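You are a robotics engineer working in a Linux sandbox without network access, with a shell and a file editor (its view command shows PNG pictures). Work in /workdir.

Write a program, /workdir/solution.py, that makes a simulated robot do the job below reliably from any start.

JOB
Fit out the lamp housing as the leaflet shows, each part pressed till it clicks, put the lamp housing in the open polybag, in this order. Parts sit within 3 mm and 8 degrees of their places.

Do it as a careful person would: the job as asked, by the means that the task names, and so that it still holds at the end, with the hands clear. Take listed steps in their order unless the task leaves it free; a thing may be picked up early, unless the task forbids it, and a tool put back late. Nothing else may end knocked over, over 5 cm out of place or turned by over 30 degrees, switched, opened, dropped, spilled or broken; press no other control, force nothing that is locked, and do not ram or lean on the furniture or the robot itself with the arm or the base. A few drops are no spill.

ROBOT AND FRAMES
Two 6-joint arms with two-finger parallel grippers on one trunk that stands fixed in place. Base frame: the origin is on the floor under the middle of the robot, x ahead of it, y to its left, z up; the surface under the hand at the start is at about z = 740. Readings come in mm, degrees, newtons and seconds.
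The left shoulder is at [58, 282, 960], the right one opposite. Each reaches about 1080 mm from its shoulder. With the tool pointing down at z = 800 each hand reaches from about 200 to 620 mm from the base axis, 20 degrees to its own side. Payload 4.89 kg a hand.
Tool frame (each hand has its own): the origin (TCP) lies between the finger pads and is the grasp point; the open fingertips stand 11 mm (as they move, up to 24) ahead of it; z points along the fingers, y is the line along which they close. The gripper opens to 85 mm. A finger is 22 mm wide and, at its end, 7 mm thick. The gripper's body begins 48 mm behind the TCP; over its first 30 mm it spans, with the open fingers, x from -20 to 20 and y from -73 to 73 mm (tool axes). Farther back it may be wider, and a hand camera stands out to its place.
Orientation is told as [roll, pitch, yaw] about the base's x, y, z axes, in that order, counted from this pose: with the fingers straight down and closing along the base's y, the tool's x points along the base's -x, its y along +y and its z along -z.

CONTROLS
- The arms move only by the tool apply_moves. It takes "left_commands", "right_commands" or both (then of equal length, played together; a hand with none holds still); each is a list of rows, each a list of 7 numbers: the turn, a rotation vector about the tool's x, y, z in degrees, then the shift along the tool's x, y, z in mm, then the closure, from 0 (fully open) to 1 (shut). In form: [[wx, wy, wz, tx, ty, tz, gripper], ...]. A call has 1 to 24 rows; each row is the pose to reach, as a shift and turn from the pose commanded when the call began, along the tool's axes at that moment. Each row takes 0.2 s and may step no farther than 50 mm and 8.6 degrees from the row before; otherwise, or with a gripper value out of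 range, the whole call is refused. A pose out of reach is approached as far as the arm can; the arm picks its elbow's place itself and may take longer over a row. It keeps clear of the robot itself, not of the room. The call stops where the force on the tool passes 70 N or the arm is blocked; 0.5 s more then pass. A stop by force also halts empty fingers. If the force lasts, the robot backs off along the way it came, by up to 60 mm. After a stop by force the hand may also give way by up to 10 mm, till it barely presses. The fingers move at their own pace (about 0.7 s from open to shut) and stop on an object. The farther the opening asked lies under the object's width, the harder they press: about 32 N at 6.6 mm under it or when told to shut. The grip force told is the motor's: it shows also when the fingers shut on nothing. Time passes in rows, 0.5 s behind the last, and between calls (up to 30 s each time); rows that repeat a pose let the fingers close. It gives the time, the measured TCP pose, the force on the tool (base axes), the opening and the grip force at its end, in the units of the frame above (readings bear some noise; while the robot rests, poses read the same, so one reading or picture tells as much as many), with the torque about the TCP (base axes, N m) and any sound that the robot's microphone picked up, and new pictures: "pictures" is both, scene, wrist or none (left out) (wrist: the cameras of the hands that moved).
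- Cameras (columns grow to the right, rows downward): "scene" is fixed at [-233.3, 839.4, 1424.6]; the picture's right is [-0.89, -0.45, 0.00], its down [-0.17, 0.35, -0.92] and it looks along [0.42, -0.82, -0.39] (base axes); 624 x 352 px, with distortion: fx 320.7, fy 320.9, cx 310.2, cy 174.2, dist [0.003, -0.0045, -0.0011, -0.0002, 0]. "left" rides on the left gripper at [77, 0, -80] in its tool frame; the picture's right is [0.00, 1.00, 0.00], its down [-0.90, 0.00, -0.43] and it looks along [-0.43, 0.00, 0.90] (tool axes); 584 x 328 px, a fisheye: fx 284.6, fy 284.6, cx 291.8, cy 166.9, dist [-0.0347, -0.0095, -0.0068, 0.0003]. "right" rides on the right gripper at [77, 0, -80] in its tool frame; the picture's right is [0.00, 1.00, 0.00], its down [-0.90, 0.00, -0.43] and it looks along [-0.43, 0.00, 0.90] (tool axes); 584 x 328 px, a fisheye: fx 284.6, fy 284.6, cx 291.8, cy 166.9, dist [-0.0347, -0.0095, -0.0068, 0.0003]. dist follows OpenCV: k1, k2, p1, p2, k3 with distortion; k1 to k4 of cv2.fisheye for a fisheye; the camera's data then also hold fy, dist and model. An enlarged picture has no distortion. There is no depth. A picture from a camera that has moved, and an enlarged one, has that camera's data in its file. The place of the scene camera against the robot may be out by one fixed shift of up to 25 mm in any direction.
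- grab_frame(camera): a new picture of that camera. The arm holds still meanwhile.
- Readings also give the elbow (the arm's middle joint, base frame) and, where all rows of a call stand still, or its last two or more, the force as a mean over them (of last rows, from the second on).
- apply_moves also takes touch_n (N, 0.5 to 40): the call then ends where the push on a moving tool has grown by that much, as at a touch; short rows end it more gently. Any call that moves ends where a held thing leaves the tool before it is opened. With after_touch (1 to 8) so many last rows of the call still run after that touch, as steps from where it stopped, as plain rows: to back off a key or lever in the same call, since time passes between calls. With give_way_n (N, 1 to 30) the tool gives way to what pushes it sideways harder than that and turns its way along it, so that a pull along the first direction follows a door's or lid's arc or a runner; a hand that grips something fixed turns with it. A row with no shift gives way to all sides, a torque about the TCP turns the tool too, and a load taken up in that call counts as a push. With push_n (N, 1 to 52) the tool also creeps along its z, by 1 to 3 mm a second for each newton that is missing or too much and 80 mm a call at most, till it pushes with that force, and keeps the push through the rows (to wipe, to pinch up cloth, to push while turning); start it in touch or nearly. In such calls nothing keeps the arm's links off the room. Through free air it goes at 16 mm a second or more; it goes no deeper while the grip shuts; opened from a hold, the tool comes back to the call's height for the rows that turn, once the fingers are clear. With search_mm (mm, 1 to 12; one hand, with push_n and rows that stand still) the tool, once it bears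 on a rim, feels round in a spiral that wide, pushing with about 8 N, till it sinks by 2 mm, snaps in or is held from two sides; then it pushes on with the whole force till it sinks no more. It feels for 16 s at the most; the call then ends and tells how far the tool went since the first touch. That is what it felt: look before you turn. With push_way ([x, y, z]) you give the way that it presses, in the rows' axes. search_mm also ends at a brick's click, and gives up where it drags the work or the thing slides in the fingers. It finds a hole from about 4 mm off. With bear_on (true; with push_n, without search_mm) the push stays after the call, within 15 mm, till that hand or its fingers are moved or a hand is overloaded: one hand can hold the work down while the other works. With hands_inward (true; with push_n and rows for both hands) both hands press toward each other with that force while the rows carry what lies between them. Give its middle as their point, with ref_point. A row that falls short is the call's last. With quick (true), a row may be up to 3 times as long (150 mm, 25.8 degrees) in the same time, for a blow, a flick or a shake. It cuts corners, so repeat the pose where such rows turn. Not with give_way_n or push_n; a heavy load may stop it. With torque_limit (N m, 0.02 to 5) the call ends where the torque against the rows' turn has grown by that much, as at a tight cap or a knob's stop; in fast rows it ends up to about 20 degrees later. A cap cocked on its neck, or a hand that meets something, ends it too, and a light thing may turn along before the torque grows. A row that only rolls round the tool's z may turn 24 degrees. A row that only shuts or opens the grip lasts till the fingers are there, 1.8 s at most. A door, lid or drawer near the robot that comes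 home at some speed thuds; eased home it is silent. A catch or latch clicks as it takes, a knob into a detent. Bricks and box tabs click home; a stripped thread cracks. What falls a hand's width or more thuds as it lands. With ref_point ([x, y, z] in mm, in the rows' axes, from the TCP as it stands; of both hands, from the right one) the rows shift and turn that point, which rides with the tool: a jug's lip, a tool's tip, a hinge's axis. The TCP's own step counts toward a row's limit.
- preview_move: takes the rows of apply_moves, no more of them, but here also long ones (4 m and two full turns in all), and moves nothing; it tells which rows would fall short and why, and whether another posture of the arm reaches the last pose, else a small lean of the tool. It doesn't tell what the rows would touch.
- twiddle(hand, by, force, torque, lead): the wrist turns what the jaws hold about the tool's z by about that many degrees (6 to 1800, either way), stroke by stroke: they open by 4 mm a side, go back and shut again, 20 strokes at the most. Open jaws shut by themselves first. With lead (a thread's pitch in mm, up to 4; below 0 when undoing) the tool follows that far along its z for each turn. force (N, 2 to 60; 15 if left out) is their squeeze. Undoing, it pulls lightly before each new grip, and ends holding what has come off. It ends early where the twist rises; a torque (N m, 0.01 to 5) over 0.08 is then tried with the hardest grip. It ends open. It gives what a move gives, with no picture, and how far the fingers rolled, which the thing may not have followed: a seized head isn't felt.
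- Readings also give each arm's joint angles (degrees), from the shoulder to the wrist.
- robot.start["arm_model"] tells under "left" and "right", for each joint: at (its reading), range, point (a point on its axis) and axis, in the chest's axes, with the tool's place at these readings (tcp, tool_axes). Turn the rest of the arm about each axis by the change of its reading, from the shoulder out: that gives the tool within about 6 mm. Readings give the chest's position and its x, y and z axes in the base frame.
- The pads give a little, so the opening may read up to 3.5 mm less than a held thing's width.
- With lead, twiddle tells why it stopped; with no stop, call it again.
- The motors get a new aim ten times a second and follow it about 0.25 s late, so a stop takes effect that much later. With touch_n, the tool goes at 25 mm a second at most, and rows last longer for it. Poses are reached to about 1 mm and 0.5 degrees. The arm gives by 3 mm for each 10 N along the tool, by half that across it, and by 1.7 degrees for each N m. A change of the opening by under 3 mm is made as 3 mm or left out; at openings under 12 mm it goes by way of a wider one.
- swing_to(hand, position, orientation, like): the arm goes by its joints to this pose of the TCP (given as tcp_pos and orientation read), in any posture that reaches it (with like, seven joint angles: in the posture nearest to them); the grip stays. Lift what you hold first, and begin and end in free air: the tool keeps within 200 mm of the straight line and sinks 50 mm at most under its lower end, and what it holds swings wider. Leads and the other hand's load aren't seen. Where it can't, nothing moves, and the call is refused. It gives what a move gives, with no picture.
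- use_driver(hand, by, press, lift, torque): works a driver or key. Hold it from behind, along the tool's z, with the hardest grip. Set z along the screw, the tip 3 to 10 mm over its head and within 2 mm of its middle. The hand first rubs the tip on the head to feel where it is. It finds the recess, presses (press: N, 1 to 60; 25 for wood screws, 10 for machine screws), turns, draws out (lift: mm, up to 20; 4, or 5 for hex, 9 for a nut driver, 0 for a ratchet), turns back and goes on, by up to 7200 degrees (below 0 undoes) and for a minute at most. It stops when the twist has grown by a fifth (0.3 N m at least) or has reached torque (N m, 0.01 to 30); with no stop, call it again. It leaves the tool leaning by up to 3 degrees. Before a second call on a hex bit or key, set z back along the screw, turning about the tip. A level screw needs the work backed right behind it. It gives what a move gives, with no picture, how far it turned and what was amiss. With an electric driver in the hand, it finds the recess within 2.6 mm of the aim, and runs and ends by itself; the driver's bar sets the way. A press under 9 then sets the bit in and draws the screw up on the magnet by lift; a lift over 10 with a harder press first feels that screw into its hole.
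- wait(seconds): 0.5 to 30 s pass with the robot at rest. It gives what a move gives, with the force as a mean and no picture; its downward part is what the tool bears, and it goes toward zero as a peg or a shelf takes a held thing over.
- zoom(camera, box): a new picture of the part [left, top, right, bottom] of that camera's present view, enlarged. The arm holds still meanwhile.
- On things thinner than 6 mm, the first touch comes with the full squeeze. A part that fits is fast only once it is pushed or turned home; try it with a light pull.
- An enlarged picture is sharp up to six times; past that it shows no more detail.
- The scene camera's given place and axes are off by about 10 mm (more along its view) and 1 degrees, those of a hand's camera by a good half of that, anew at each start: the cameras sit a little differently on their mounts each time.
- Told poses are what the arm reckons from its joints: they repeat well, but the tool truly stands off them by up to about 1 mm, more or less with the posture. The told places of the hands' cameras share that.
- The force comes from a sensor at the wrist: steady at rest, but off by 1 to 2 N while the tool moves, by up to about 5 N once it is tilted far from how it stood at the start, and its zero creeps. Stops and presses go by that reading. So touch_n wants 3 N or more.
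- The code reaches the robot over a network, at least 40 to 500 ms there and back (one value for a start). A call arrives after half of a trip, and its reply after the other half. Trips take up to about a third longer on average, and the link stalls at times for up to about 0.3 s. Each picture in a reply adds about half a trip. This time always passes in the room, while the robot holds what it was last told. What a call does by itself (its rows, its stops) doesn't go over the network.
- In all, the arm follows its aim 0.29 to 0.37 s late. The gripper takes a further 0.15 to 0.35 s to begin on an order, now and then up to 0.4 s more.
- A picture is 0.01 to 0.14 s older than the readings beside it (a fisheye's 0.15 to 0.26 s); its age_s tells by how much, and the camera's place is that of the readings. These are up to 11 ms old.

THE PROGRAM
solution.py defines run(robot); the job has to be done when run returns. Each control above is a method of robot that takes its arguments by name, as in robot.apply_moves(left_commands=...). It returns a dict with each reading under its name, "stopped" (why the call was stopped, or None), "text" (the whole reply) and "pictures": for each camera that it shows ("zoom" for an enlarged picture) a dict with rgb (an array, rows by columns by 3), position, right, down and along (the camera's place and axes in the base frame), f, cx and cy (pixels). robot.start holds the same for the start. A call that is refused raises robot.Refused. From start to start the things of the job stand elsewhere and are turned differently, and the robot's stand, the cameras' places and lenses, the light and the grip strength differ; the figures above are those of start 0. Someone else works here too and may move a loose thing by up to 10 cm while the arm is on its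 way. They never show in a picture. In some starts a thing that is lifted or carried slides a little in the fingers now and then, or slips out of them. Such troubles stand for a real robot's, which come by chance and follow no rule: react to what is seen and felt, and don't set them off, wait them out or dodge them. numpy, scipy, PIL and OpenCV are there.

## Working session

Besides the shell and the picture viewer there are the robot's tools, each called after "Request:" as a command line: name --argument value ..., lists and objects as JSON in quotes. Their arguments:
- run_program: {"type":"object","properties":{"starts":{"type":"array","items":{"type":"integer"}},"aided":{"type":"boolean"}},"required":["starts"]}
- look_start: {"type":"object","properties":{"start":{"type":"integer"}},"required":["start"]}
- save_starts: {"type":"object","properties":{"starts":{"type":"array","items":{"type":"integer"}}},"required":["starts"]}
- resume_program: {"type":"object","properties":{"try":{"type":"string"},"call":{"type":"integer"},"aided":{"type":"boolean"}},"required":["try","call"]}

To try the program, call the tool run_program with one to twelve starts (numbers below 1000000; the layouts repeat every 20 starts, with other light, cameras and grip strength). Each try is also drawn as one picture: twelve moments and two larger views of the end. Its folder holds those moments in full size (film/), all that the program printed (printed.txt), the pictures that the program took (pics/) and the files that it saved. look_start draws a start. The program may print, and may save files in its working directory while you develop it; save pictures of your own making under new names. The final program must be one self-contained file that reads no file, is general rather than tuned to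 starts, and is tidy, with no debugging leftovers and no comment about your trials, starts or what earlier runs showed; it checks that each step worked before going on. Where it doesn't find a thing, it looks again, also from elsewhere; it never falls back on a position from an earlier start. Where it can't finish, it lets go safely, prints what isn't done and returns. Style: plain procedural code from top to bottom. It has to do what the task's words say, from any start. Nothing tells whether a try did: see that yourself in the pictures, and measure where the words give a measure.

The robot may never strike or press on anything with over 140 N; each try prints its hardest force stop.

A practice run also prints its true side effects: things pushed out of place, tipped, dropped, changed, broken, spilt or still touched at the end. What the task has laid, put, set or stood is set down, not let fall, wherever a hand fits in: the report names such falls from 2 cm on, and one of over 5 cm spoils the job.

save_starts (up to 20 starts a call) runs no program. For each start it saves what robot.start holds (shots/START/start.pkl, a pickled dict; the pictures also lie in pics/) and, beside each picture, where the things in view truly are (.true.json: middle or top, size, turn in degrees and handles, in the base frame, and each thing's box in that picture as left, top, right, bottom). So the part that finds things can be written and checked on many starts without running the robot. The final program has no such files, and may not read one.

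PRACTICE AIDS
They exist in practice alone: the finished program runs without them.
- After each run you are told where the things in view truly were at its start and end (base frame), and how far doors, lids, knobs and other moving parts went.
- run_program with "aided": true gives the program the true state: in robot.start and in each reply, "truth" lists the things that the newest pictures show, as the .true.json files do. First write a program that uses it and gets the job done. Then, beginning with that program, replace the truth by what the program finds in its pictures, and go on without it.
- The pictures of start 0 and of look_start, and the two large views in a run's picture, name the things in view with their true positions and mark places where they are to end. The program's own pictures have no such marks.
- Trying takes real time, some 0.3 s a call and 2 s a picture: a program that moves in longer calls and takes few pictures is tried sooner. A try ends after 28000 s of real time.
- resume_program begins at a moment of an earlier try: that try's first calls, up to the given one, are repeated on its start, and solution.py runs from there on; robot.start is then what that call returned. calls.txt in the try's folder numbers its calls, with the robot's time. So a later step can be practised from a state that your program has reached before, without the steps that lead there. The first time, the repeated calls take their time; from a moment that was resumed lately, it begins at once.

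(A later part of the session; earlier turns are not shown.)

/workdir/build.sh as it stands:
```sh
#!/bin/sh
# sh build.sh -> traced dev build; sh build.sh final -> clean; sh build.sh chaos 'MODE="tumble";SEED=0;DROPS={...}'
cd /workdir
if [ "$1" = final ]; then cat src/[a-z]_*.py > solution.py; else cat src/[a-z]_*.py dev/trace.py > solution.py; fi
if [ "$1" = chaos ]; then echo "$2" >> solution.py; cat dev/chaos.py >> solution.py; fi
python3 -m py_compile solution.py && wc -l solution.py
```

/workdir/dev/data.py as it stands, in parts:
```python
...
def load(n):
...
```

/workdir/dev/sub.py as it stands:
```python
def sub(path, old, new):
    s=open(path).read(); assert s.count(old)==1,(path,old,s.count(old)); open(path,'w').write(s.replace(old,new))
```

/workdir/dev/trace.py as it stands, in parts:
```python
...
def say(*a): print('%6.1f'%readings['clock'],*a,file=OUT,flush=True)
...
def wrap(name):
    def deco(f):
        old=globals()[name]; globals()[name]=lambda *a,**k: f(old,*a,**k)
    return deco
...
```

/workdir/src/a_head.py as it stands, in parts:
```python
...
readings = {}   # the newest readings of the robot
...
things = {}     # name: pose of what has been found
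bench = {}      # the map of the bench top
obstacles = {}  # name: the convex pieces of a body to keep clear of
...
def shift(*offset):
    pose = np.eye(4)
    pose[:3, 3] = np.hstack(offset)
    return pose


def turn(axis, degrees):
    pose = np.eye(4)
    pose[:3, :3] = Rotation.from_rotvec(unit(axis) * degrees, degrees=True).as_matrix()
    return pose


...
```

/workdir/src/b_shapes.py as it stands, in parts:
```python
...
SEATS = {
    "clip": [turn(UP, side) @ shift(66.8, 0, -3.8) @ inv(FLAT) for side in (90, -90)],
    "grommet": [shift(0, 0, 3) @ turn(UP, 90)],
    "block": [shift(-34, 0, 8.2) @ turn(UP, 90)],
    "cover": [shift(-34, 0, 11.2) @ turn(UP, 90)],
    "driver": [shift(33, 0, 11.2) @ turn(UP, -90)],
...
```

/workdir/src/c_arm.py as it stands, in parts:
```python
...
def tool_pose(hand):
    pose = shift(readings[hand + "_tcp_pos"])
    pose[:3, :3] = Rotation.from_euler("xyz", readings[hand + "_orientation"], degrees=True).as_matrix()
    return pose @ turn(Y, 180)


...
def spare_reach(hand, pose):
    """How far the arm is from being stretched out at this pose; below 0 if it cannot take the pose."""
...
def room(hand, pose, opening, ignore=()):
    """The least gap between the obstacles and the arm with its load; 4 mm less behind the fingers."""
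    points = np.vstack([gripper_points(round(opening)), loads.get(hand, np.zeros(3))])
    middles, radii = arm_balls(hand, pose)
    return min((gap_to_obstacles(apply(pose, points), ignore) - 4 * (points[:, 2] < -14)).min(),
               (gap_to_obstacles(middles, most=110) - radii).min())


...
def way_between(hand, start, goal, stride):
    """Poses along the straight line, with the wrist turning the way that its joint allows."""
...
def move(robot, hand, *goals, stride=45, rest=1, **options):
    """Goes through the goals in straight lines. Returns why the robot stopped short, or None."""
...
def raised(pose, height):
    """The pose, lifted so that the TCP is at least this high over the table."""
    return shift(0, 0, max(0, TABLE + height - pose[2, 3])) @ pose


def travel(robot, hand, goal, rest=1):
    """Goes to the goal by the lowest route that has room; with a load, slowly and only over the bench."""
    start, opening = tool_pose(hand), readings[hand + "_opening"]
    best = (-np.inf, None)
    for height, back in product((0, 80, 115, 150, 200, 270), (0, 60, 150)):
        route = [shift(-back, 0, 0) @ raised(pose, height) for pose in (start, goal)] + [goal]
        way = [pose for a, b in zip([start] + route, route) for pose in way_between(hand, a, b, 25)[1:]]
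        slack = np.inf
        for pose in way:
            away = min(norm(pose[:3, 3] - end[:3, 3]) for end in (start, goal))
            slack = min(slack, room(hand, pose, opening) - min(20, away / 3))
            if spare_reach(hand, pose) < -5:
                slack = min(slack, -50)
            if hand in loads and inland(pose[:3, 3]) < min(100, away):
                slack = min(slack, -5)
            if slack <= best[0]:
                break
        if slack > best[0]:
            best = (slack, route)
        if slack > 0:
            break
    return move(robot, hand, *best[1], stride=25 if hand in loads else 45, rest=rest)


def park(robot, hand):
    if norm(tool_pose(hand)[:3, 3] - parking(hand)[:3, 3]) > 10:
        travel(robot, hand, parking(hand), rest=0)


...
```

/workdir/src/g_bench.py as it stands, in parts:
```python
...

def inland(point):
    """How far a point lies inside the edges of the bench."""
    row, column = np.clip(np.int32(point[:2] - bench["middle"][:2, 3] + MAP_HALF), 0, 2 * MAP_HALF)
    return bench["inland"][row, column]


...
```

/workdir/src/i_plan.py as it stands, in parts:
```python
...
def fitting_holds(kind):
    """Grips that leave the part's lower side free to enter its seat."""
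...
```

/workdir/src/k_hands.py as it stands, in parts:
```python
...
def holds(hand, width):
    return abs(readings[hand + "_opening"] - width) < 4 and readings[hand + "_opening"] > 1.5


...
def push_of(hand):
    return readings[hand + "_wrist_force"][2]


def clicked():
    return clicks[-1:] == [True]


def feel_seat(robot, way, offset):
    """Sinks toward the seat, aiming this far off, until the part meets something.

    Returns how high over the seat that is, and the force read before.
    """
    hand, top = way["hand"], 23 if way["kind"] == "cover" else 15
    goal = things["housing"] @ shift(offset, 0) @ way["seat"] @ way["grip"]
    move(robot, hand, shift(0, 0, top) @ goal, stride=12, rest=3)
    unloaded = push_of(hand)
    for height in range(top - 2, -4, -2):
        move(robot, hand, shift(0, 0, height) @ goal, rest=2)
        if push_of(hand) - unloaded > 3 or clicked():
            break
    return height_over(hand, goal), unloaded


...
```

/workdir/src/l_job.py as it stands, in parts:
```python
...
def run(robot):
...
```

```bash
cd /workdir && cat src/j_search.py; cat dev/tr.sh dev/br.sh dev/sum.sh; cat dev/trace.py
```

```text
# ---------------------------------------------------------------- looking around

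# Where each hand looks to map the bench: the offset from the housing, the distance and the elevation.
TILES = [("right", 0, -290, 430, 88), ("right", 120, -30, 430, 72), ("right", -120, -30, 430, 80),
         ("left", -90, 150, 400, 80), ("left", 120, 150, 400, 72), ("left", 120, 400, 400, 72), ("left", -90, 400, 400, 80)]
# The distance, azimuth and elevation of the views of the housing that show how a camera sits on its mount.
MOUNT_VIEWS = [(250, 0, 64), (180, 75, 60), (180, -75, 60), (180, 0, 46), (200, 20, 85)]


def find_housing(robot):
    """Finds the housing roughly, as the one large white disc on the bench."""
    for hand, x, y in (("right", 660, 0), ("left", 660, 120), ("right", 600, -200), ("left", 600, 300)):
        view = look(robot, hand, np.array([x, y, TABLE]), 1000, 480, 0, 76)
        cool, _, light = log_colours(view).transpose(2, 0, 1)
        white = light + 1.5 * cool
        white = np.where(fingers_in(view), 0, white - np.median(white))
        likeness, pose = match(view, white, DISC, shift(x, y, TABLE + 50), 260)
        if likeness > 0.7:
            for name in ("housing", "nest"):
                note(name, shift(pose[:2, 3], TABLE + HOUSING_HEIGHT))
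            return True
    return False


def photograph_bench(robot, swing=0):
    return [look(robot, hand, np.array([*(things["housing"][:2, 3] + (x, y)), TABLE]), 240, distance, swing, elevation)
            for hand, x, y, distance, elevation in TILES]


def photograph_under_housing(robot):
    places = apply(things["housing"], box((-72, 72), (0,), (7 - HOUSING_HEIGHT,)))
    return [look(robot, nearest_hand(place), place, 110, 220, 0, 56, True) for place in places]


def map_bench(views):
    """Draws the map and finds the leaflet, the bag and the rack. Returns whether all three were seen."""
    for hand in HANDS:
        colours = np.vstack([log_colours(view)[::4, ::4].reshape(-1, 3) for view in views if view["hand"] == hand])
        cameras[hand]["bench hue"] = np.median(colours[colours[:, 0] < np.percentile(colours[:, 0], 55), :2], axis=0)
    for name, find in (("leaflet", find_leaflet), ("bag", find_bag), ("rack", find_rack)):
        things.pop(name, None)
        new_map(views)
        likeness, pose = find(views)
        if likeness < 0.55:
            return False
        note(name, pose)
    read_map()
    return True


def calibrate(robot, hand):
    """Learns the camera's true mount and the housing's exact pose. Returns whether that worked."""
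    views = []
    for swing in (0, 15, -15):
        views += [look(robot, hand, things["housing"][:3, 3], 85, distance, azimuth + swing, elevation)
                  for distance, azimuth, elevation in MOUNT_VIEWS]
        guesses = [match_deck(views[-1], things["housing"], 25, range(middle - 15, middle + 15, 3))
                   for middle in range(0, 180, 30)]
        for (_, guess), twist in product(sorted(guesses, key=lambda entry: -entry[0])[:4], (0, 180)):
            pose = solve_mount(views, guess @ turn(UP, twist))
            if pose is not None:
                note("housing", pose)
                note("nest", pose)
                return True
    return False


def survey(robot):
    """Finds everything on the bench. Returns whether that worked."""
    add_obstacle("unseen", [box((500, 1600), (-700, 800), (0, 265))], shift(0, 0, TABLE))
    if not find_housing(robot):
        return False
    add_obstacle("unseen", [box((100, 900), (-700, 800), (0, 265))], shift(things["housing"][:2, 3], TABLE))
    for swing in (0, 20, -20):
        views = photograph_bench(robot, swing)
        if map_bench(views):
            del obstacles["unseen"]
            return all(calibrate(robot, hand) for hand in HANDS) and map_bench(views)
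    return False


def nearest_hand(point):
    return min(HANDS, key=lambda hand: norm(point - arm_base(hand)))


def likeliest_part(kind, search):
    """The entry of the map that is most likely a part of this kind, or None."""
    def misfit(part):
        doubts = sum(norm(part["middle"] - place) < 20 for place in search["doubts"])
        away = 0 if search["near"] is None else min(0.5, norm(part["middle"] - search["near"]) / 300)
        return 2 * part["misfits"][kind] - min(part["misfits"].values()) + 0.5 * doubts + away

    part = min(bench["parts"], key=misfit, default=None)
    return part if part and misfit(part) < 1.3 + 0.6 * search["surveys"] else None


def oddest_part(search):
    """The entry of the map that looks least like a single part, or None; those near the last sighting come first."""
    def oddness(part):
        away = 0 if search["last"] is None else min(0.6, norm(part["middle"] - search["last"]) / 300)
        tries = sum(norm(part["middle"] - place) < 25 for place in search["spread"])
        return min(*part["misfits"].values(), 0.8) + min(part["ragged"], 0.3) - away - 0.25 * tries

    return max(bench["parts"], key=oddness, default=None)


def look_down(robot, hand, place):
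    """Renews the map around a place."""
    draw_map([look(robot, hand, place, 170, 300, 0, 86)])
    read_map()


def find_part(robot, kind, search):
    """Looks for a part of this kind: first from above, then closely. Returns its entry in the map and its pose."""
    if search["near"] is None:
        part = likeliest_part(kind, search)
        if part is None:
            search["surveys"] += 1
            draw_map(photograph_bench(robot, 20 * (search["surveys"] % 3 - 1)) + photograph_under_housing(robot))
            read_map()
            return None, None
        search.update(near=part["middle"], hand=nearest_hand(part["middle"]))
    hand = search["hand"]
    look_down(robot, hand, search["near"])
    part = likeliest_part(kind, search)
    if part is None or norm(part["middle"] - search["near"]) > 130:
        search["near"] = None
        return None, None
    swing = 30 * (len(search["doubts"]) % 3)
    views = [marked(look(robot, hand, part["middle"], 55, 180, azimuth + swing, elevation, True), kind)
             for azimuth, elevation in ((0, 86), (-55, 56), (55, 56))]
    score, pose = find_pose(kind, views, part)
    if score < (0.7 if kind == "clip" else 0.82):
        search["doubts"].append(part["middle"])
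        return None, None
    search.update(near=part["middle"], last=part["middle"])
    return part, pose


def still_there(robot, hand, kind, pose):
    view = marked(photograph(robot, hand, pose[:3, 3], 55), kind)
    likeness = view["like"][silhouette(view, SHAPES[kind], pose) > 0]
    return np.sum(likeness < 0.3) <= 0.3 * np.sum(likeness >= 0)


def look_at_housing(robot, hand):
    """Measures the housing's pose anew, as it can slide on its nest. Returns whether that worked."""
    housing = things["housing"]
    pose = measure_housing([photograph(robot, hand, housing[:3, 3], 100)], housing)
    for azimuth, twist in ((0, 9), (40, 21), (-40, 60), (20, 60)):
        if pose is None:
            view = look(robot, hand, housing[:3, 3], 100, 230, azimuth, 68)
            pose = measure_housing([view], match_deck(view, housing, 30, range(-twist, twist + 1, 3))[1])
    if pose is not None:
        note("housing", pose)
    return pose is not None


def driver_on_deck(view):
    """The places of the deck that a loose driver covers, told by its stripe."""
    blue = ramp(tones(view)[..., 0], 0.6, 1)
    likeness, pose = match(view, blue, STRIPE, things["housing"] @ shift(0, 0, 24), 60, range(-88, 90, 4))
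    return apply(pose, box(range(17, 50), range(-33, 34), (0,))) if likeness > 0.6 else []


def blot_on_deck(view):
    """The places of the largest patch on the deck that is darker or of another hue, and is no fitting."""
    plane, (x, y) = things["housing"] @ shift(0, 0, 5), plane_points(70, 70, 1)
    known = grown(silhouette(view, fitted + FITTINGS, things["housing"]), 13) | fingers_in(view)
    known |= grown(silhouette(view, HOUSING[:1], things["housing"]) == 0, 13)
    deck = flatten(view, np.uint8(known), plane, 70, 70, 1) == 0
    colours = flatten(view, tones(view), plane, 70, 70, 1)
    cool, _, light = (colours - np.median(colours[deck], axis=0)).transpose(2, 0, 1)
    odd = shrunk(grown(deck & ((light < -0.55) | (abs(cool) > 0.2)), 7), 7)
    _, labels, stats, _ = cv2.connectedComponentsWithStats(np.uint8(grown(shrunk(odd, 5), 5)))
    inside = labels == 1 + np.argmax([*stats[1:, cv2.CC_STAT_AREA], 0])
    return apply(plane, np.c_[x[inside], y[inside], 0 * x[inside]])


def stray_on_housing(robot, kind):
    """Where a loose part of this kind lies on the housing, as a list of places, or None."""
    hand = nearest_hand(things["housing"][:3, 3])
    look_at_housing(robot, hand)
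    view = look(robot, hand, things["housing"][:3, 3], 100, 260, 0, 88)
    places = driver_on_deck(view) if kind == "driver" else blot_on_deck(view)
    return places if len(places) > 110 else None


def search_for_housing(robot, hand, swing):
    """Finds the fitted housing around its last known place, at any height and tilt. Returns whether that worked."""
    def housing_in(view):
        return dict(view, like=np.float32(np.where(fingers_in(view), np.nan, looks_like("housing", tones(view)))))

    set_jaws(robot, hand, 85)
    guess = shift(things["housing"][:2, 3], TABLE + 30)
    view = housing_in(look(robot, hand, guess[:3, 3], 260, 400, swing, 86))
    pose = shift(0, 0, 30) @ match(view, np.nan_to_num(view["like"]), DISC, guess, 170)[1]
    note("housing", pose)
    views = [housing_in(look(robot, hand, pose[:3, 3], 125, 260, azimuth + swing, elevation))
             for azimuth, elevation in ((0, 86), (-55, 62), (55, 62))]
    pieces = HOUSING[:2] + [apply(SEATS[kind][0], SHAPES[kind][0]) for kind in ("cover", "driver")]
    pose = fit_outline(views, pieces, pose, np.geomspace(25, 2, 40), FREE[:5])
    view = max(views, key=lambda view: unit(view["told"][:3, 3] - pose[:3, 3]) @ pose[:3, 2])
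    stripe = match(view, tones(view)[..., 0].copy(), STRIPE, pose @ shift(0, 0, 22), 6, range(0, 360, 2))[1]
    pose = measure_housing(views, frame(pose[:3, 3], stripe[:3, 1], stripe[:3, 2]), FREE)
    if pose is not None:
        note("housing", pose)
    return pose is not None


#!/bin/sh
# tr.sh RUN START [from] [to] : compact trace
grep -v "so far" runs/0$1_start$2/trace.txt | awk -v a=${3:-0} -v b=${4:-99999} '$1+0>=a && $1+0<=b' | sed -e 's/array(//g; s/\])/]/g; s/  */ /g; s/\[ /[/g; s/ \]/]/g; s/; the commanded pose is now the measured one//' | awk '/lower/{sub(/F \[.*\] touch/,"");sub(/ *[0-9.]* lower/,"");printf "%s", $0; l=1; next} {if(l)print ""; l=0; print}' | cut -c1-${W:-220}
#!/bin/sh
# brief trace: br.sh RUN START from to
sh dev/tr.sh $1 $2 ${3:-0} ${4:-99999} | grep -v -E "^ *[0-9.]* (take o|housing True|press |! .*snap)" | sed -e 's/ call [0-9]*//; s/views \[\([0-9]*\),[^]]*\]/v\1/; s/open +10 //; s/pose //; s/plan //' | cut -c1-${W:-120}
#!/bin/sh
# sum.sh RUN : one line per start + anomalies
for d in runs/0$1_start* runs/$1_start*; do [ -f $d/trace.txt ] || continue
echo "== $d $(grep END $d/trace.txt) snaps $(grep -c 'snap' $d/trace.txt) $(cat $d/printed.txt | tail -2 | cut -c1-200)"
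grep -E "SPREAD|STRAY|deck clear|FAILED|NO |NOT |False|left the tool|pop|thud|CHAOS|blocked|short|pose .* 0\.[0-7]" $d/trace.txt | sed -e 's/array(//g; s/  */ /g; s/; the commanded pose.*//' | cut -c1-${W:-130} | head -${N:-12}
done


# ======== dev trace
import pickle, time
np.set_printoptions(precision=1,suppress=True,linewidth=200)
LOG={'views':[],'events':[]}; TRUTH={}
OUT=open('trace.txt','w')
def say(*a): print('%6.1f'%readings['clock'],*a,file=OUT,flush=True)
def note_truth(r):
    if r.get('truth'):
        for name in {t['name'] for t in r['truth']}: TRUTH[name]=[t for t in r['truth'] if t['name']==name]
def wrap(name):
    def deco(f):
        old=globals()[name]; globals()[name]=lambda *a,**k: f(old,*a,**k)
    return deco
@wrap('play')
def _(old,robot,hand,steps,**o):
    r=old(robot,hand,steps,**o); LOG['calls']=LOG.get('calls',0)+1
    extra=[l for l in r['text'].split('\n') if not l.startswith(('left_','right_','chest','clock')) and 'allow a turn' not in l and 'changed by as much' not in l]
    rep=[l for l in extra if 'so far' in l]
    if rep==LOG.get('rep'): extra=[l for l in extra if l not in rep]
    LOG['rep']=rep
    if extra: say('   !',hand,tool_pose(hand)[:3,3],'F',r[hand+'_wrist_force'],'o',r[hand+'_opening'],extra)
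    return r
@wrap('photograph')
def _(old,robot,hand,target,radius):
    got={}
    class Spy:
        def zoom(self,**k): got.update(robot.zoom(**k)); return got
    v=old(Spy(),hand,target,radius); v['truth']=got.get('truth'); LOG['calls']=LOG.get('calls',0)+1
    v['n']=len(LOG['views']); LOG['views'].append(dict(v,rgb=cv2.imencode('.png',v['rgb'])[1],clock=readings['clock'],call=LOG['calls'])); return v
@wrap('viewpoint')
def _(old,*a):
    p=old(*a)
    if p is None: say('NO VIEWPOINT',a)
    return p
def snapshot(): return pickle.loads(pickle.dumps(dict(things=things,cameras=cameras,obstacles={k:[h.points for h in v] for k,v in obstacles.items()})))
@wrap('survey')
def _(old,robot):
    ok=old(robot); say('survey',ok,{k:(v[:2,3].round().tolist(),round(heading(v[:3,0]))) for k,v in things.items()},[(min(p['misfits'],key=p['misfits'].get),p['middle'][:2].round().tolist()) for p in bench.get('parts',[])]); return ok
@wrap('find_pose')
def _(old,kind,views,part):
    s,P=old(kind,views,part); LOG['events'].append(('pose',kind,[v['n'] for v in views],{k:v for k,v in part.items() if k!='inside'},s,P,snapshot()))
    say('pose',kind,views[0]['hand'],'%.2f'%s,None if P is None else (P[:3,3],(P[2,:3]*100).round(),round(heading(P[:3,0]))),'views',[v['n'] for v in views],'call',LOG['calls']); return s,P
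@wrap('plan_move')
def _(old,*a):
    w=old(*a)
    if w is None: say('NO PLAN')
    else: say('plan','%s cost %.1f close %s tilt %.0f open +%.0f %s'%(w['hand'],w['cost'],'xyz'[np.argmax(abs(w['grip'][:3,1]))],angle_between((w['pose']@w['grip'])[:3,2],-UP),w['opening']-w['width'],'SEAT %d'%w['number'] if 'seat' in w else 'roll %.0f to %s next %s'%(norm(rotation_vector(w['tipped'])),w['goal'][:2,3].round(),w['next hand'])))
    return w
@wrap('still_there')
def _(old,robot,hand,kind,pose):
    ok=old(robot,hand,kind,pose); LOG['events'].append(('there',kind,[len(LOG['views'])-1],None,ok,pose,snapshot()))
    if not ok: say('NOT THERE view',len(LOG['views'])-1)
    return ok
@wrap('take')
def _(old,robot,way):
    g=way['grip']; ok=old(robot,way); h=way['hand']; say('take' if ok else 'TAKE FAILED','o',readings[h+'_opening'],'grip N',readings[h+'_finger_force'],'missed',(inv(g)@way['grip'])[:3,3],'call',LOG['calls']); return ok
@wrap('look_at_housing')
def _(old,robot,hand):
    H=things['housing']; n=len(LOG['views']); ok=old(robot,hand); D=inv(H)@things['housing']
    LOG['events'].append(('housing',LOG.get('kind'),list(range(n,len(LOG['views']))),None,ok,LOG.get('grip'),snapshot()))
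    say('housing',ok,D[:2,3],'%.1f'%heading(D[:3,0]),'views',list(range(n,len(LOG['views'])))); return ok
@wrap('search_for_housing')
def _(old,robot,hand,swing):
    n=len(LOG['views']); ok=old(robot,hand,swing); P=things['housing']; LOG['events'].append(('housing',None,list(range(n,len(LOG['views']))),None,ok,None,snapshot()))
    say('search housing',ok,apply(P,[0,0,-7.8]),'tilt %.1f yaw %.1f'%(angle_between(P[:3,2],UP),heading(P[:3,0])),'views',n); return ok
@wrap('find_bag')
def _(old,views):
    l,P=old(views); say('bag %.2f'%l,P[:2,3],round(heading(P[:3,0])),'view',views[0]['n']); return l,P
@wrap('carry_housing')
def _(old,robot,hand):
    r=old(robot,hand); say('carried' if r else 'CARRY FAILED'); return r
@wrap('plan_spreading')
def _(old,part,whim):
    w=old(part,whim); say('SPREAD',part['middle'][:2].round(),'view',len(LOG['views'])-1,None if w is None else '%s width %.0f cost %.2f at %s to %s'%(w['hand'],w['width'],w['cost'],(w['pose']@w['grip'])[:2,3].round(),w['goal'][:2,3].round())); return w
@wrap('stray_on_housing')
def _(old,robot,kind):
    p=old(robot,kind); LOG['events'].append(('stray',kind,[len(LOG['views'])-1],list(fitted),p,None,snapshot()))
    say('deck clear' if p is None else 'STRAY',*([] if p is None else [apply(inv(things['housing']),p.mean(0))[:2].round(),len(p)]),'view',len(LOG['views'])-1); return p
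@wrap('lower')
def _(old,robot,hand,goal,*hs):
    r=old(robot,hand,goal,*hs)
    if hand in loads or jaws[hand]==0 or r: say('   lower',tool_pose(hand)[:3,3]-goal[:3,3],'F',readings[hand+'_wrist_force'],'touch' if r else 'free')
    return r
@wrap('feel_seat')
def _(old,robot,way,offset):
    r=old(robot,way,offset); hand=way['hand']; LOG['goal']=things['housing']@way['seat']@way['grip']
    say('   lower',tool_pose(hand)[:3,3]-LOG['goal'][:3,3],'%.0fN'%(push_of(hand)-r[1])); return r
@wrap('press')
def _(old,robot,hand,unloaded,depth):
    old(robot,hand,unloaded,depth); say('press' if clicked() else 'PRESS FAILED',tool_pose(hand)[:3,3]-LOG['goal'][:3,3],'F',readings[hand+'_wrist_force'])
@wrap('press_home')
def _(old,robot,way):
    LOG['kind'],LOG['grip']=way['kind'],way['grip']; r=old(robot,way); LOG['kind']=None
    if not r: say('SEAT FAILED')
    return r
@wrap('run')
def _(old,robot):
    try: old(robot)
    finally:
        LOG['bench']={k:(np.float16(v) if k in('tones','quality') else v) for k,v in bench.items() if k not in('space','inland','parts')}; LOG['snap']=snapshot()
        say('END cpu %.0f'%time.process_time(),'calls',LOG.get('calls')); pickle.dump(LOG,open('log.pkl','wb'))
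```

```bash
cd /workdir && sh dev/tr.sh 42 112 0 260 | cut -c1-200 | head -60; ls runs/042_start112; cat runs/042_start112/*.txt | grep -i -E "clip" | head -10 | cut -c1-300
```

```text
 29.7 bag 0.87 [566.1 -238.5] 0 view 1
 87.8 bag 0.85 [561.3 -237.1] 0 view 1
 87.8 survey True {'housing': ([562.0, 49.0], 0), 'nest': ([562.0, 49.0], 0), 'leaflet': ([758.0, 155.0], 7), 'bag': ([561.0, -237.0], 0), 'rack': ([459.0, 291.0], 0)} [('clip', [717.0, 444.0], ('bloc
 117.3 pose clip left 0.89 ([716.1, 442.1, 746.9], [-0., 100., -0.], -38) views [19, 20, 21] call 50
 117.3 plan left cost 4.0 close x tilt 0 open +10 roll 50 to [672. 379.] next left
 136.8 take o 40.3 grip N 29.2 missed [0.1 0. 0.1] call 58
 [-0.3 -0.4 0.6] 
 165.7 pose clip left 0.89 ([673.6, 382.7, 744.1], [-0., 0., 100.], -7) views [24, 25, 26] call 71
 165.7 plan left cost 0.0 close y tilt 23 open +10 SEAT 0
 186.0 take o 13.7 grip N 28.4 missed [0.2 0. -0.] call 79
 191.0 housing True [1.1 1.7] -0.1 views [28]
 194.8 ! left [562.1 144.9 827.] F [-1.1, 0.4, -0.1] o 0.0 ['stopped in row 4 (left hand): the held thing left the tool']
 [0.6 0.3 -2.8] -1N
 210.9 SEAT FAILED
 214.9 housing True [-0.1 -0.2] 0.0 views [29]
 220.4 deck clear view 30
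 229.3 housing True [1.3 0.5] -0.1 views [32]
 239.2 deck clear view 33
 255.4 pose clip left 0.91 ([373.4, 306.8, 746.9], [0., 100., 0.], -133) views [35, 36, 37] call 113
 255.4 plan left cost 4.5 close x tilt 0 open +10 roll 50 to [647. 404.] next left
calls.txt
film
film.png
log.pkl
pics
printed.txt
solution.py
trace.txt
Not done: fitting the clip, fitting the grommet, fitting the block, fitting the cover, fitting the driver, bagging the housing
  87.8 survey True {'housing': ([562.0, 49.0], 0), 'nest': ([562.0, 49.0], 0), 'leaflet': ([758.0, 155.0], 7), 'bag': ([561.0, -237.0], 0), 'rack': ([459.0, 291.0], 0)} [('clip', [717.0, 444.0]), ('block', [637.0, 209.0]), ('cover', [618.0, 314.0]), ('grommet', [555.0, 214.0]), ('driver', [559.0, 46
 117.3 pose clip left 0.89 (array([716.1, 442.1, 746.9]), array([ -0., 100.,  -0.]), -38) views [19, 20, 21] call 50
 165.7 pose clip left 0.89 (array([673.6, 382.7, 744.1]), array([ -0.,   0., 100.]), -7) views [24, 25, 26] call 71
 255.4 pose clip left 0.91 (array([373.4, 306.8, 746.9]), array([  0., 100.,   0.]), -133) views [35, 36, 37] call 113
 313.5 pose clip left 0.90 (array([652. , 251.1, 746.9]), array([  0., 100.,  -0.]), 129) views [44, 45, 46] call 141
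 374.0 pose clip left 0.89 (array([698.4, 157.5, 744.1]), array([  0.,   0., 100.]), 12) views [49, 50, 51] call 164
 457.4 pose clip left 0.47 (array([558.6, 215.2, 743.3]), array([-19.,  -0., -98.]), 43) views [59, 60, 61] call 206
 533.9 pose clip right 0.48 (array([701.2, -22.7, 744.6]), array([   5.,   -0., -100.]), 155) views [72, 73, 74] call 243
 676.7 pose clip left 0.50 (array([693.2, 104.4, 759.5]), array([-100.,   -0.,    0.]), 58) views [95, 96, 97] call 305
```

```bash
cd /workdir && cat dev/t32.py
```

```text
import glob,re,numpy as np
n=0;rows=[]
for f in sorted(glob.glob('runs/0[123]*_start*/trace.txt')):
    T=open(f).read()
    m=re.search(r"'housing': \(\[([-\d.]+), ([-\d.]+)\]",T)
    if not m: continue
    H=np.array(m.groups(),float); n+=1; kind=None;take=None;plan=''
    for l in T.split('\n'):
        k=re.match(r"\s*[\d.]+ pose (\w+) \w+ [\d.]+ \(array\(\[([^\]]*)\]",l)
        if k: kind=k.group(1); src=np.array(k.group(2).split(','),float)
        if ' plan ' in l: plan=l
        if ' take o' in l: take=float(l.split()[0])
        if 'left the tool' in l or 'has left' in l:
            p=np.array(re.search(r"! \w+ \[([^\]]*)\]",l).group(1).split(),float)
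            rows.append((f[5:-10],kind,'seat' if 'SEAT' in plan else 'roll',round(float(l.split()[0])-take,1) if take else None,int(np.linalg.norm(p[:2]-src[:2])),int(np.linalg.norm(p[:2]-H)),int(p[2]-740)))
print(n,'tries',len(rows),'slips')
seen=set()
for r in rows:
    key=(r[0][4:],r[1])
    if key in seen: continue
    seen.add(key); print(*r)
```

```bash
cd /workdir && sh dev/tr.sh 42 112 255 480 | cut -c1-200 | head -50; echo; sh dev/tr.sh 42 120 0 330 | cut -c1-200 | tail -30; sed -i 's/runs\/0\[123\]\*_start/runs\/0[1234]*_start/' dev/t32.py; python3 dev/t32.py
```

```text
 255.4 pose clip left 0.91 ([373.4, 306.8, 746.9], [0., 100., 0.], -133) views [35, 36, 37] call 113
 255.4 plan left cost 4.5 close x tilt 0 open +10 roll 50 to [647. 404.] next left
 277.1 take o 40.3 grip N 28.3 missed [0.4 0. -0.2] call 121
 279.4 ! left [296.6 310. 805.9] F [-0.4, 0.4, 0.2] o 40.3 ["left hand out of reach, approached as far as the arm can: row 4 (row 4: the arm would meet the robot's body; short by 13.0 mm and 0.0 degre
 284.2 ! left [336.2 278.7 847.9] F [-0.5, 0.7, -0.1] o 0.0 ['heard: thud', 'stopped in row 11 (left hand): the held thing left the tool']
 [-319.6 -128.5 85.5] 
 295.4 housing True [-1.8 -1.] 0.2 views [40, 41]
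 298.0 deck clear view 42
 313.5 pose clip left 0.90 ([652. , 251.1, 746.9], [0., 100., -0.], 129) views [44, 45, 46] call 141
 313.5 plan left cost 4.5 close x tilt 10 open +10 roll 54 to [697. 154.] next left
 338.7 take o 40.3 grip N 28.8 missed [0.1 0. -0.1] call 150
 [0.5 0. 1.8] 
 374.0 pose clip left 0.89 ([698.4, 157.5, 744.1], [0., 0., 100.], 12) views [49, 50, 51] call 164
 374.0 plan left cost 0.1 close y tilt 24 open +10 SEAT 0
 398.1 take o 13.7 grip N 28.8 missed [0.4 -0. -0.4] call 173
 403.4 housing True [0. 0.3] -0.1 views [53]
 [0.3 -0.1 2.6] 6N
 424.0 ! left [562. 144.9 813.1] F [-2.2, 1.7, 16.2] o 13.7 ['heard: snap']
 425.4 press [-0. -0.1 1.3] F [1.5, 1.0, 4.6]
 439.7 housing True [0.2 1.] 0.0 views [55, 56]
 442.2 deck clear view 57
 457.4 pose clip left 0.47 ([558.6, 215.2, 743.3], [-19., -0., -98.], 43) views [59, 60, 61] call 206
 464.9 housing True [0. 0.1] 0.0 views [62, 63]
 467.4 deck clear view 64
 472.7 SPREAD [556. 215.] view 66 left width 18 cost -0.86 at [551. 215.] to [697. -21.]

 33.0 bag 0.82 [716.6 -295.4] 1 view 1
 95.9 bag 0.83 [716.8 -286.4] -1 view 1
 95.9 survey True {'housing': ([713.0, 0.0], 0), 'nest': ([713.0, 0.0], 0), 'leaflet': ([914.0, 27.0], 8), 'bag': ([717.0, -286.0], -1), 'rack': ([610.0, 240.0], 0)} [('grommet', [845.0, 175.0], ('dri
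 126.7 pose clip left 0.89 ([559. , 11.8, 746.9], [0., 100., 0.], -111) views [19, 20, 21] call 50
 126.7 plan left cost 4.0 close x tilt 0 open +10 roll 50 to [698. 180.] next left
 147.8 take o 40.4 grip N 43.8 missed [0.1 0. -0.] call 58
 [0.3 -0.4 0.5] 
 179.3 pose clip left 0.87 ([701.1, 181.1, 744.1], [-0., -0., 100.], -49) views [24, 25, 26] call 71
 179.3 plan left cost 0.0 close y tilt 23 open +10 SEAT 0
 201.1 take o 13.6 grip N 43.8 missed [0.2 0. -0.3] call 79
 207.2 housing True [-0.8 0.2] -0.1 views [28]
 [0.2 0.1 0.3] 4N
 232.6 ! left [712.4 94.1 811.] F [-4.1, 0.3, 16.7] o 13.6 ['heard: snap']
 234.0 press [0.5 0. -1.1] F [-0.9, 0.1, 10.0]
 255.9 pose clip left 0.85 ([637.3, 333.9, 744.6], [5., 0., -100.], -128) views [30, 31, 32] call 107
 255.9 plan left cost 5.3 close y tilt 42 open +10 roll 108 to [698. 405.] next left
 276.9 take o 13.6 grip N 43.8 missed [-0.2 0. 0.4] call 115
 [-0.2 0.3 1.4] 
 309.2 pose clip left 0.90 ([709.8, 421.3, 744.1], [-0., 0., 100.], 51) views [35, 36, 37] call 128
 309.2 plan left cost 0.0 close y tilt 23 open +10 SEAT 1
 328.1 take o 13.6 grip N 44.0 missed [0.5 0. 0.6] call 136
97 tries 48 slips
021_start46 cover seat 3.8 243 169 124
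024_start44 cover seat 2.3 85 276 125
024_start53 clip roll 1.7 45 286 79
024_start54 clip roll 2.7 190 287 76
024_start57 clip roll 2.5 162 176 80
024_start59 clip roll 7.3 346 366 60
025_start7 clip roll 76.9 12 201 28
034_start61 clip seat 25.4 21 177 72
034_start63 clip roll 5.7 57 271 39
034_start66 clip roll 2.8 173 214 62
034_start68 clip roll 3.1 136 268 79
034_start69 clip roll None 5 301 66
035_start66 cover seat 1.8 40 335 119
035_start71 clip roll 1.8 100 375 71
036_start12 clip roll 52.5 17 149 26
036_start16 clip seat 6.0 429 33 104
038_start13 clip seat 37.4 255 33 99
039_start1 block seat 45.4 329 42 96
041_start100 clip roll 3.3 191 172 114
041_start101 clip roll 2.5 29 415 66
041_start102 clip roll None 4 234 66
041_start103 grommet seat 3.5 156 231 129
041_start108 clip roll 2.3 59 336 79
041_start108 driver seat 80.4 183 46 201
042_start112 clip seat 8.8 262 95 87
042_start115 clip roll None 3 425 52
042_start120 clip seat 5.8 424 4 102
```

```bash
cd /workdir && sh dev/tr.sh 42 120 326 420 | cut -c1-230 | head -12; sed -n '134,146p' runs/042_start120/calls.txt | cut -c1-260; ls runs/042_start120/film; sh dev/tr.sh 36 16 0 9999 | grep -B3 -A3 "left the tool" | cut -c1-200 | head -20
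```

```text
 328.1 take o 13.6 grip N 44.0 missed [0.5 0. 0.6] call 136
 333.9 ! left [710.8 -3.4 842.6] F [1.2, 1.1, 0.6] o 0.0 ['stopped in row 19 (left hand): the held thing left the tool']
 333.9 SEAT FAILED
 336.1 ! left [710.6 -3.7 842.7] F [0.3, 0.7, 0.5] o 28.1 ['heard: thud, thud']
 341.9 housing True [0.5 -3.7] -0.3 views [39, 40]
 344.8 deck clear view 41
 354.3 housing True [0.3 0.2] 0.1 views [43]
 358.3 deck clear view 44
 380.3 pose clip left 0.50 ([842.6, 176.4, 759.5], [-100., -0., -0.], 153) views [46, 47, 48] call 159
 392.1 housing True [0.3 0.3] -0.0 views [49, 50]
 395.5 deck clear view 51
 410.2 SPREAD [844. 174.] view 53 left width 19 cost -0.79 at [846. 173.] to [698. 205.]
134 323.8 s apply_moves
135 325.9 s apply_moves
136 328.1 s apply_moves
137 333.9 s apply_moves
138 336.1 s apply_moves
139 338.1 s apply_moves
140 338.6 s zoom
141 341.9 s apply_moves
142 342.4 s zoom
143 344.8 s apply_moves
144 345.3 s zoom
145 349.8 s apply_moves
146 354.3 s apply_moves
00_0s.png
01_55s.png
02_127s.png
03_185s.png
04_292s.png
05_454s.png
06_696s.png
07_909s.png
08_1121s.png
09_1314s.png
10_1619s.png
11_1966s.png
 904.3 pose clip left 0.92 ([772.7, 347.4, 744.1], [-0., 0., 100.], -58) views [106, 107, 108] call 372
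 904.3 plan left cost 0.0 close y tilt 23 open +10 SEAT 1
 930.0 take o 13.7 grip N 30.6 missed [-0.1 0. -0.2] call 381
 936.0 ! left [686.3 -73.2 844.] F [-0.6, 0.7, -0.7] o 0.0 ['stopped in row 19 (left hand): the held thing left the tool']
 936.0 SEAT FAILED
 972.6 pose clip left 0.52 ([711. , 164.8, 744.6], [5., -0., -100.], 89) views [112, 113, 114] call 396
 988.7 SPREAD [583. -73.] view 116 None
```

```bash
cd /workdir && cat > dev/t40.py <<'E'
import sys,pickle,numpy as np
sys.path.insert(0,'.')
import importlib.util,subprocess
subprocess.run('cat src/[a-z]_*.py > /tmp/clean.py',shell=True)
spec=importlib.util.spec_from_file_location('S','/tmp/clean.py');S=importlib.util.module_from_spec(spec);spec.loader.exec_module(S)
np.set_printoptions(precision=1,suppress=True)
L=pickle.load(open('runs/042_start120/log.pkl','rb'))
ev=[e for e in L['events'] if e[0]=='there'][3]
snap=ev[-1]; S.things.update(snap['things']); 
for k,v in snap['obstacles'].items(): S.obstacles[k]=[S.ConvexHull(p) for p in v]
pose=ev[5]; print(pose[:3,3])
g=S.fitting_holds('clip')[0]['grip']
for spin in (0,180):
    G=g@S.turn(S.UP,spin)
    goal=S.shift(0,0,55)@S.things['housing']@S.SEATS['clip'][1]@G@S.shift(-40,0,0)
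    print(spin,goal[:3,3],'reach goal',S.spare_reach('left',goal),'seat',S.spare_reach('left',S.things['housing']@S.SEATS['clip'][1]@G))
E
python3 dev/t40.py
```

```text
[709.8 421.3 744.1]
0 [ 711.7 -129.5  850. ] reach goal -18.72526501217908 seat 12.458410351891075
180 [711.7 -57.  883.8] reach goal 25.293326224796942 seat 12.458410351891075
```

```bash
cd /workdir && cat dev/sub.py && python3 - <<'E'
import sys; sys.path.insert(0,'dev')
from sub import sub
s=open('src/c_arm.py').read()
a=s.index('def travel('); b=s.index('def park(')
new='''def risks(hand, route):
    """For poses along the route, how far each falls short in room, in reach and, with a load, in bench beneath."""
    ends, opening = (route[0], route[-1]), readings[hand + "_opening"]
    reach = min(0, *(spare_reach(hand, end) for end in ends)) - 5
    shore = min(100, *(inland(end) for end in ends)) - 5 if hand in loads else None
    for a, b in zip(route, route[1:]):
        for pose in way_between(hand, a, b, 25)[1:] if not np.allclose(a, b) else ():
            away = min(norm(pose[:3, 3] - end[:3, 3]) for end in ends)
            yield (max(0, min(20, away / 3) - room(hand, pose, opening)) ** 2
                   + max(0, reach - spare_reach(hand, pose)) + (max(0, shore - inland(pose)) if shore else 0) / 4)


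def best_route(hand, goal):
    """The lowest route to the goal that has no risks, or else the one with the least."""
    start, best = tool_pose(hand), (np.inf, None)
    for rank, (height, back) in enumerate(product((0, 80, 115, 150, 200, 270), (0, 60, 150))):
        route, cost = [start] + [shift(-back, 0, 0) @ raised(pose, height) for pose in (start, goal)] + [goal], rank / 4
        for risk in risks(hand, route):
            cost += risk
            if cost >= best[0]:
                break
        best = min(best, (cost, route[1:]), key=lambda entry: entry[0])
    return best[1]


def travel(robot, hand, goal, rest=1):
    return move(robot, hand, *best_route(hand, goal), stride=25 if hand in loads else 45, rest=rest)


'''
open('src/c_arm.py','w').write(s[:a]+new+s[b:])
sub('src/g_bench.py','''def inland(point):
    """How far a point lies inside the edges of the bench."""
    row, column = np.clip(np.int32(point[:2] - ''','''def inland(pose):
    """How far the pose lies inside the edges of the bench."""
    row, column = np.clip(np.int32(pose[:2, 3] - ''')
sub('src/k_hands.py','''if push_of(hand) - unloaded > 3 or clicked():
            break''','''if push_of(hand) - unloaded > 3 or clicked() or not holds(hand, way["width"]):
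            break''')
E
grep -n "inland" src/*.py
```

```text
def sub(path, old, new):
    s=open(path).read(); assert s.count(old)==1,(path,old,s.count(old)); open(path,'w').write(s.replace(old,new))
src/c_arm.py:175:    shore = min(100, *(inland(end) for end in ends)) - 5 if hand in loads else None
src/c_arm.py:180:                   + max(0, reach - spare_reach(hand, pose)) + (max(0, shore - inland(pose)) if shore else 0) / 4)
src/g_bench.py:20:def inland(pose):
src/g_bench.py:23:    return bench["inland"][row, column]
src/g_bench.py:85:    bench["space"], bench["inland"] = (cv2.distanceTransform(mask, cv2.DIST_L2, 3) for mask in (bare, top))
src/g_bench.py:93:    loose &= (~tabs | grown(shrunk(light < -0.15, 3), 3)) & (bench["inland"] > 0) & (bench["quality"] > 0)
src/i_plan.py:108:    costs += np.maximum(0, 160 - bench["inland"][::25, ::25].ravel()) / 40 + np.maximum(0, points[:, 0] - 700) / 100
```

```bash
cd /workdir && python3 - <<'E'
s=open('src/c_arm.py').read()
a=s.index('def risks('); b=s.index('def travel(')
new='''def risks(hand, route):
    """For poses along the route, how much each lacks in room, in reach and, with a load, in bench beneath it."""
    ends = route[0], route[-1]
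    reach = min(0, *(spare_reach(hand, end) for end in ends)) - 5
    for a, b in zip(route, route[1:]):
        for pose in () if np.allclose(a, b) else way_between(hand, a, b, 25)[1:]:
            margin = min(20, *(norm(pose[:3, 3] - end[:3, 3]) / 3 for end in ends))
            risk = max(0, margin - room(hand, pose, readings[hand + "_opening"])) ** 2
            if hand in loads:
                risk += max(0, min(100, *map(inland, ends)) - 5 - inland(pose)) / 4
            yield risk + max(0, reach - spare_reach(hand, pose))


def best_route(hand, goal):
    """The lowest route to the goal that runs no risks, or else the one that runs the least."""
    start, best, least = tool_pose(hand), None, np.inf
    for rank, (height, back) in enumerate(product((0, 80, 115, 150, 200, 270), (0, 60, 150))):
        route, cost = [shift(-back, 0, 0) @ raised(pose, height) for pose in (start, goal)] + [goal], rank / 4
        for risk in risks(hand, [start] + route):
            cost += risk
            if cost >= least:
                break
        if cost < least:
            best, least = route, cost
    return best


'''
open('src/c_arm.py','w').write(s[:a]+new+s[b:])
t=open('dev/trace.py').read()
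t=t.replace("@wrap('viewpoint')","""@wrap('best_route')
def _(old,hand,goal):
    t0=time.process_time(); r=old(hand,goal); start=tool_pose(hand); t0=time.process_time()-t0
    c=sum(risks(hand,[start]+r))
    if c>6:
        way=[p for a,b in zip([start]+r,r) for p in way_between(hand,a,b,10)[1:]]
        rooms=[room(hand,p,readings[hand+'_opening']) for p in way]; i=int(np.argmin(rooms))
        say('   RISK %.0f'%c,hand,'load' if hand in loads else '',start[:3,3].round(),r[0][:3,3].round(),goal[:3,3].round(),'room %.0f at %d/%d'%(rooms[i],i,len(way)),'reach %.0f'%min(spare_reach(hand,p) for p in way),'cpu %.1f'%t0)
    return r
@wrap('viewpoint')""")
open('dev/trace.py','w').write(t)
E
sh build.sh
```

```text
1731 solution.py
```

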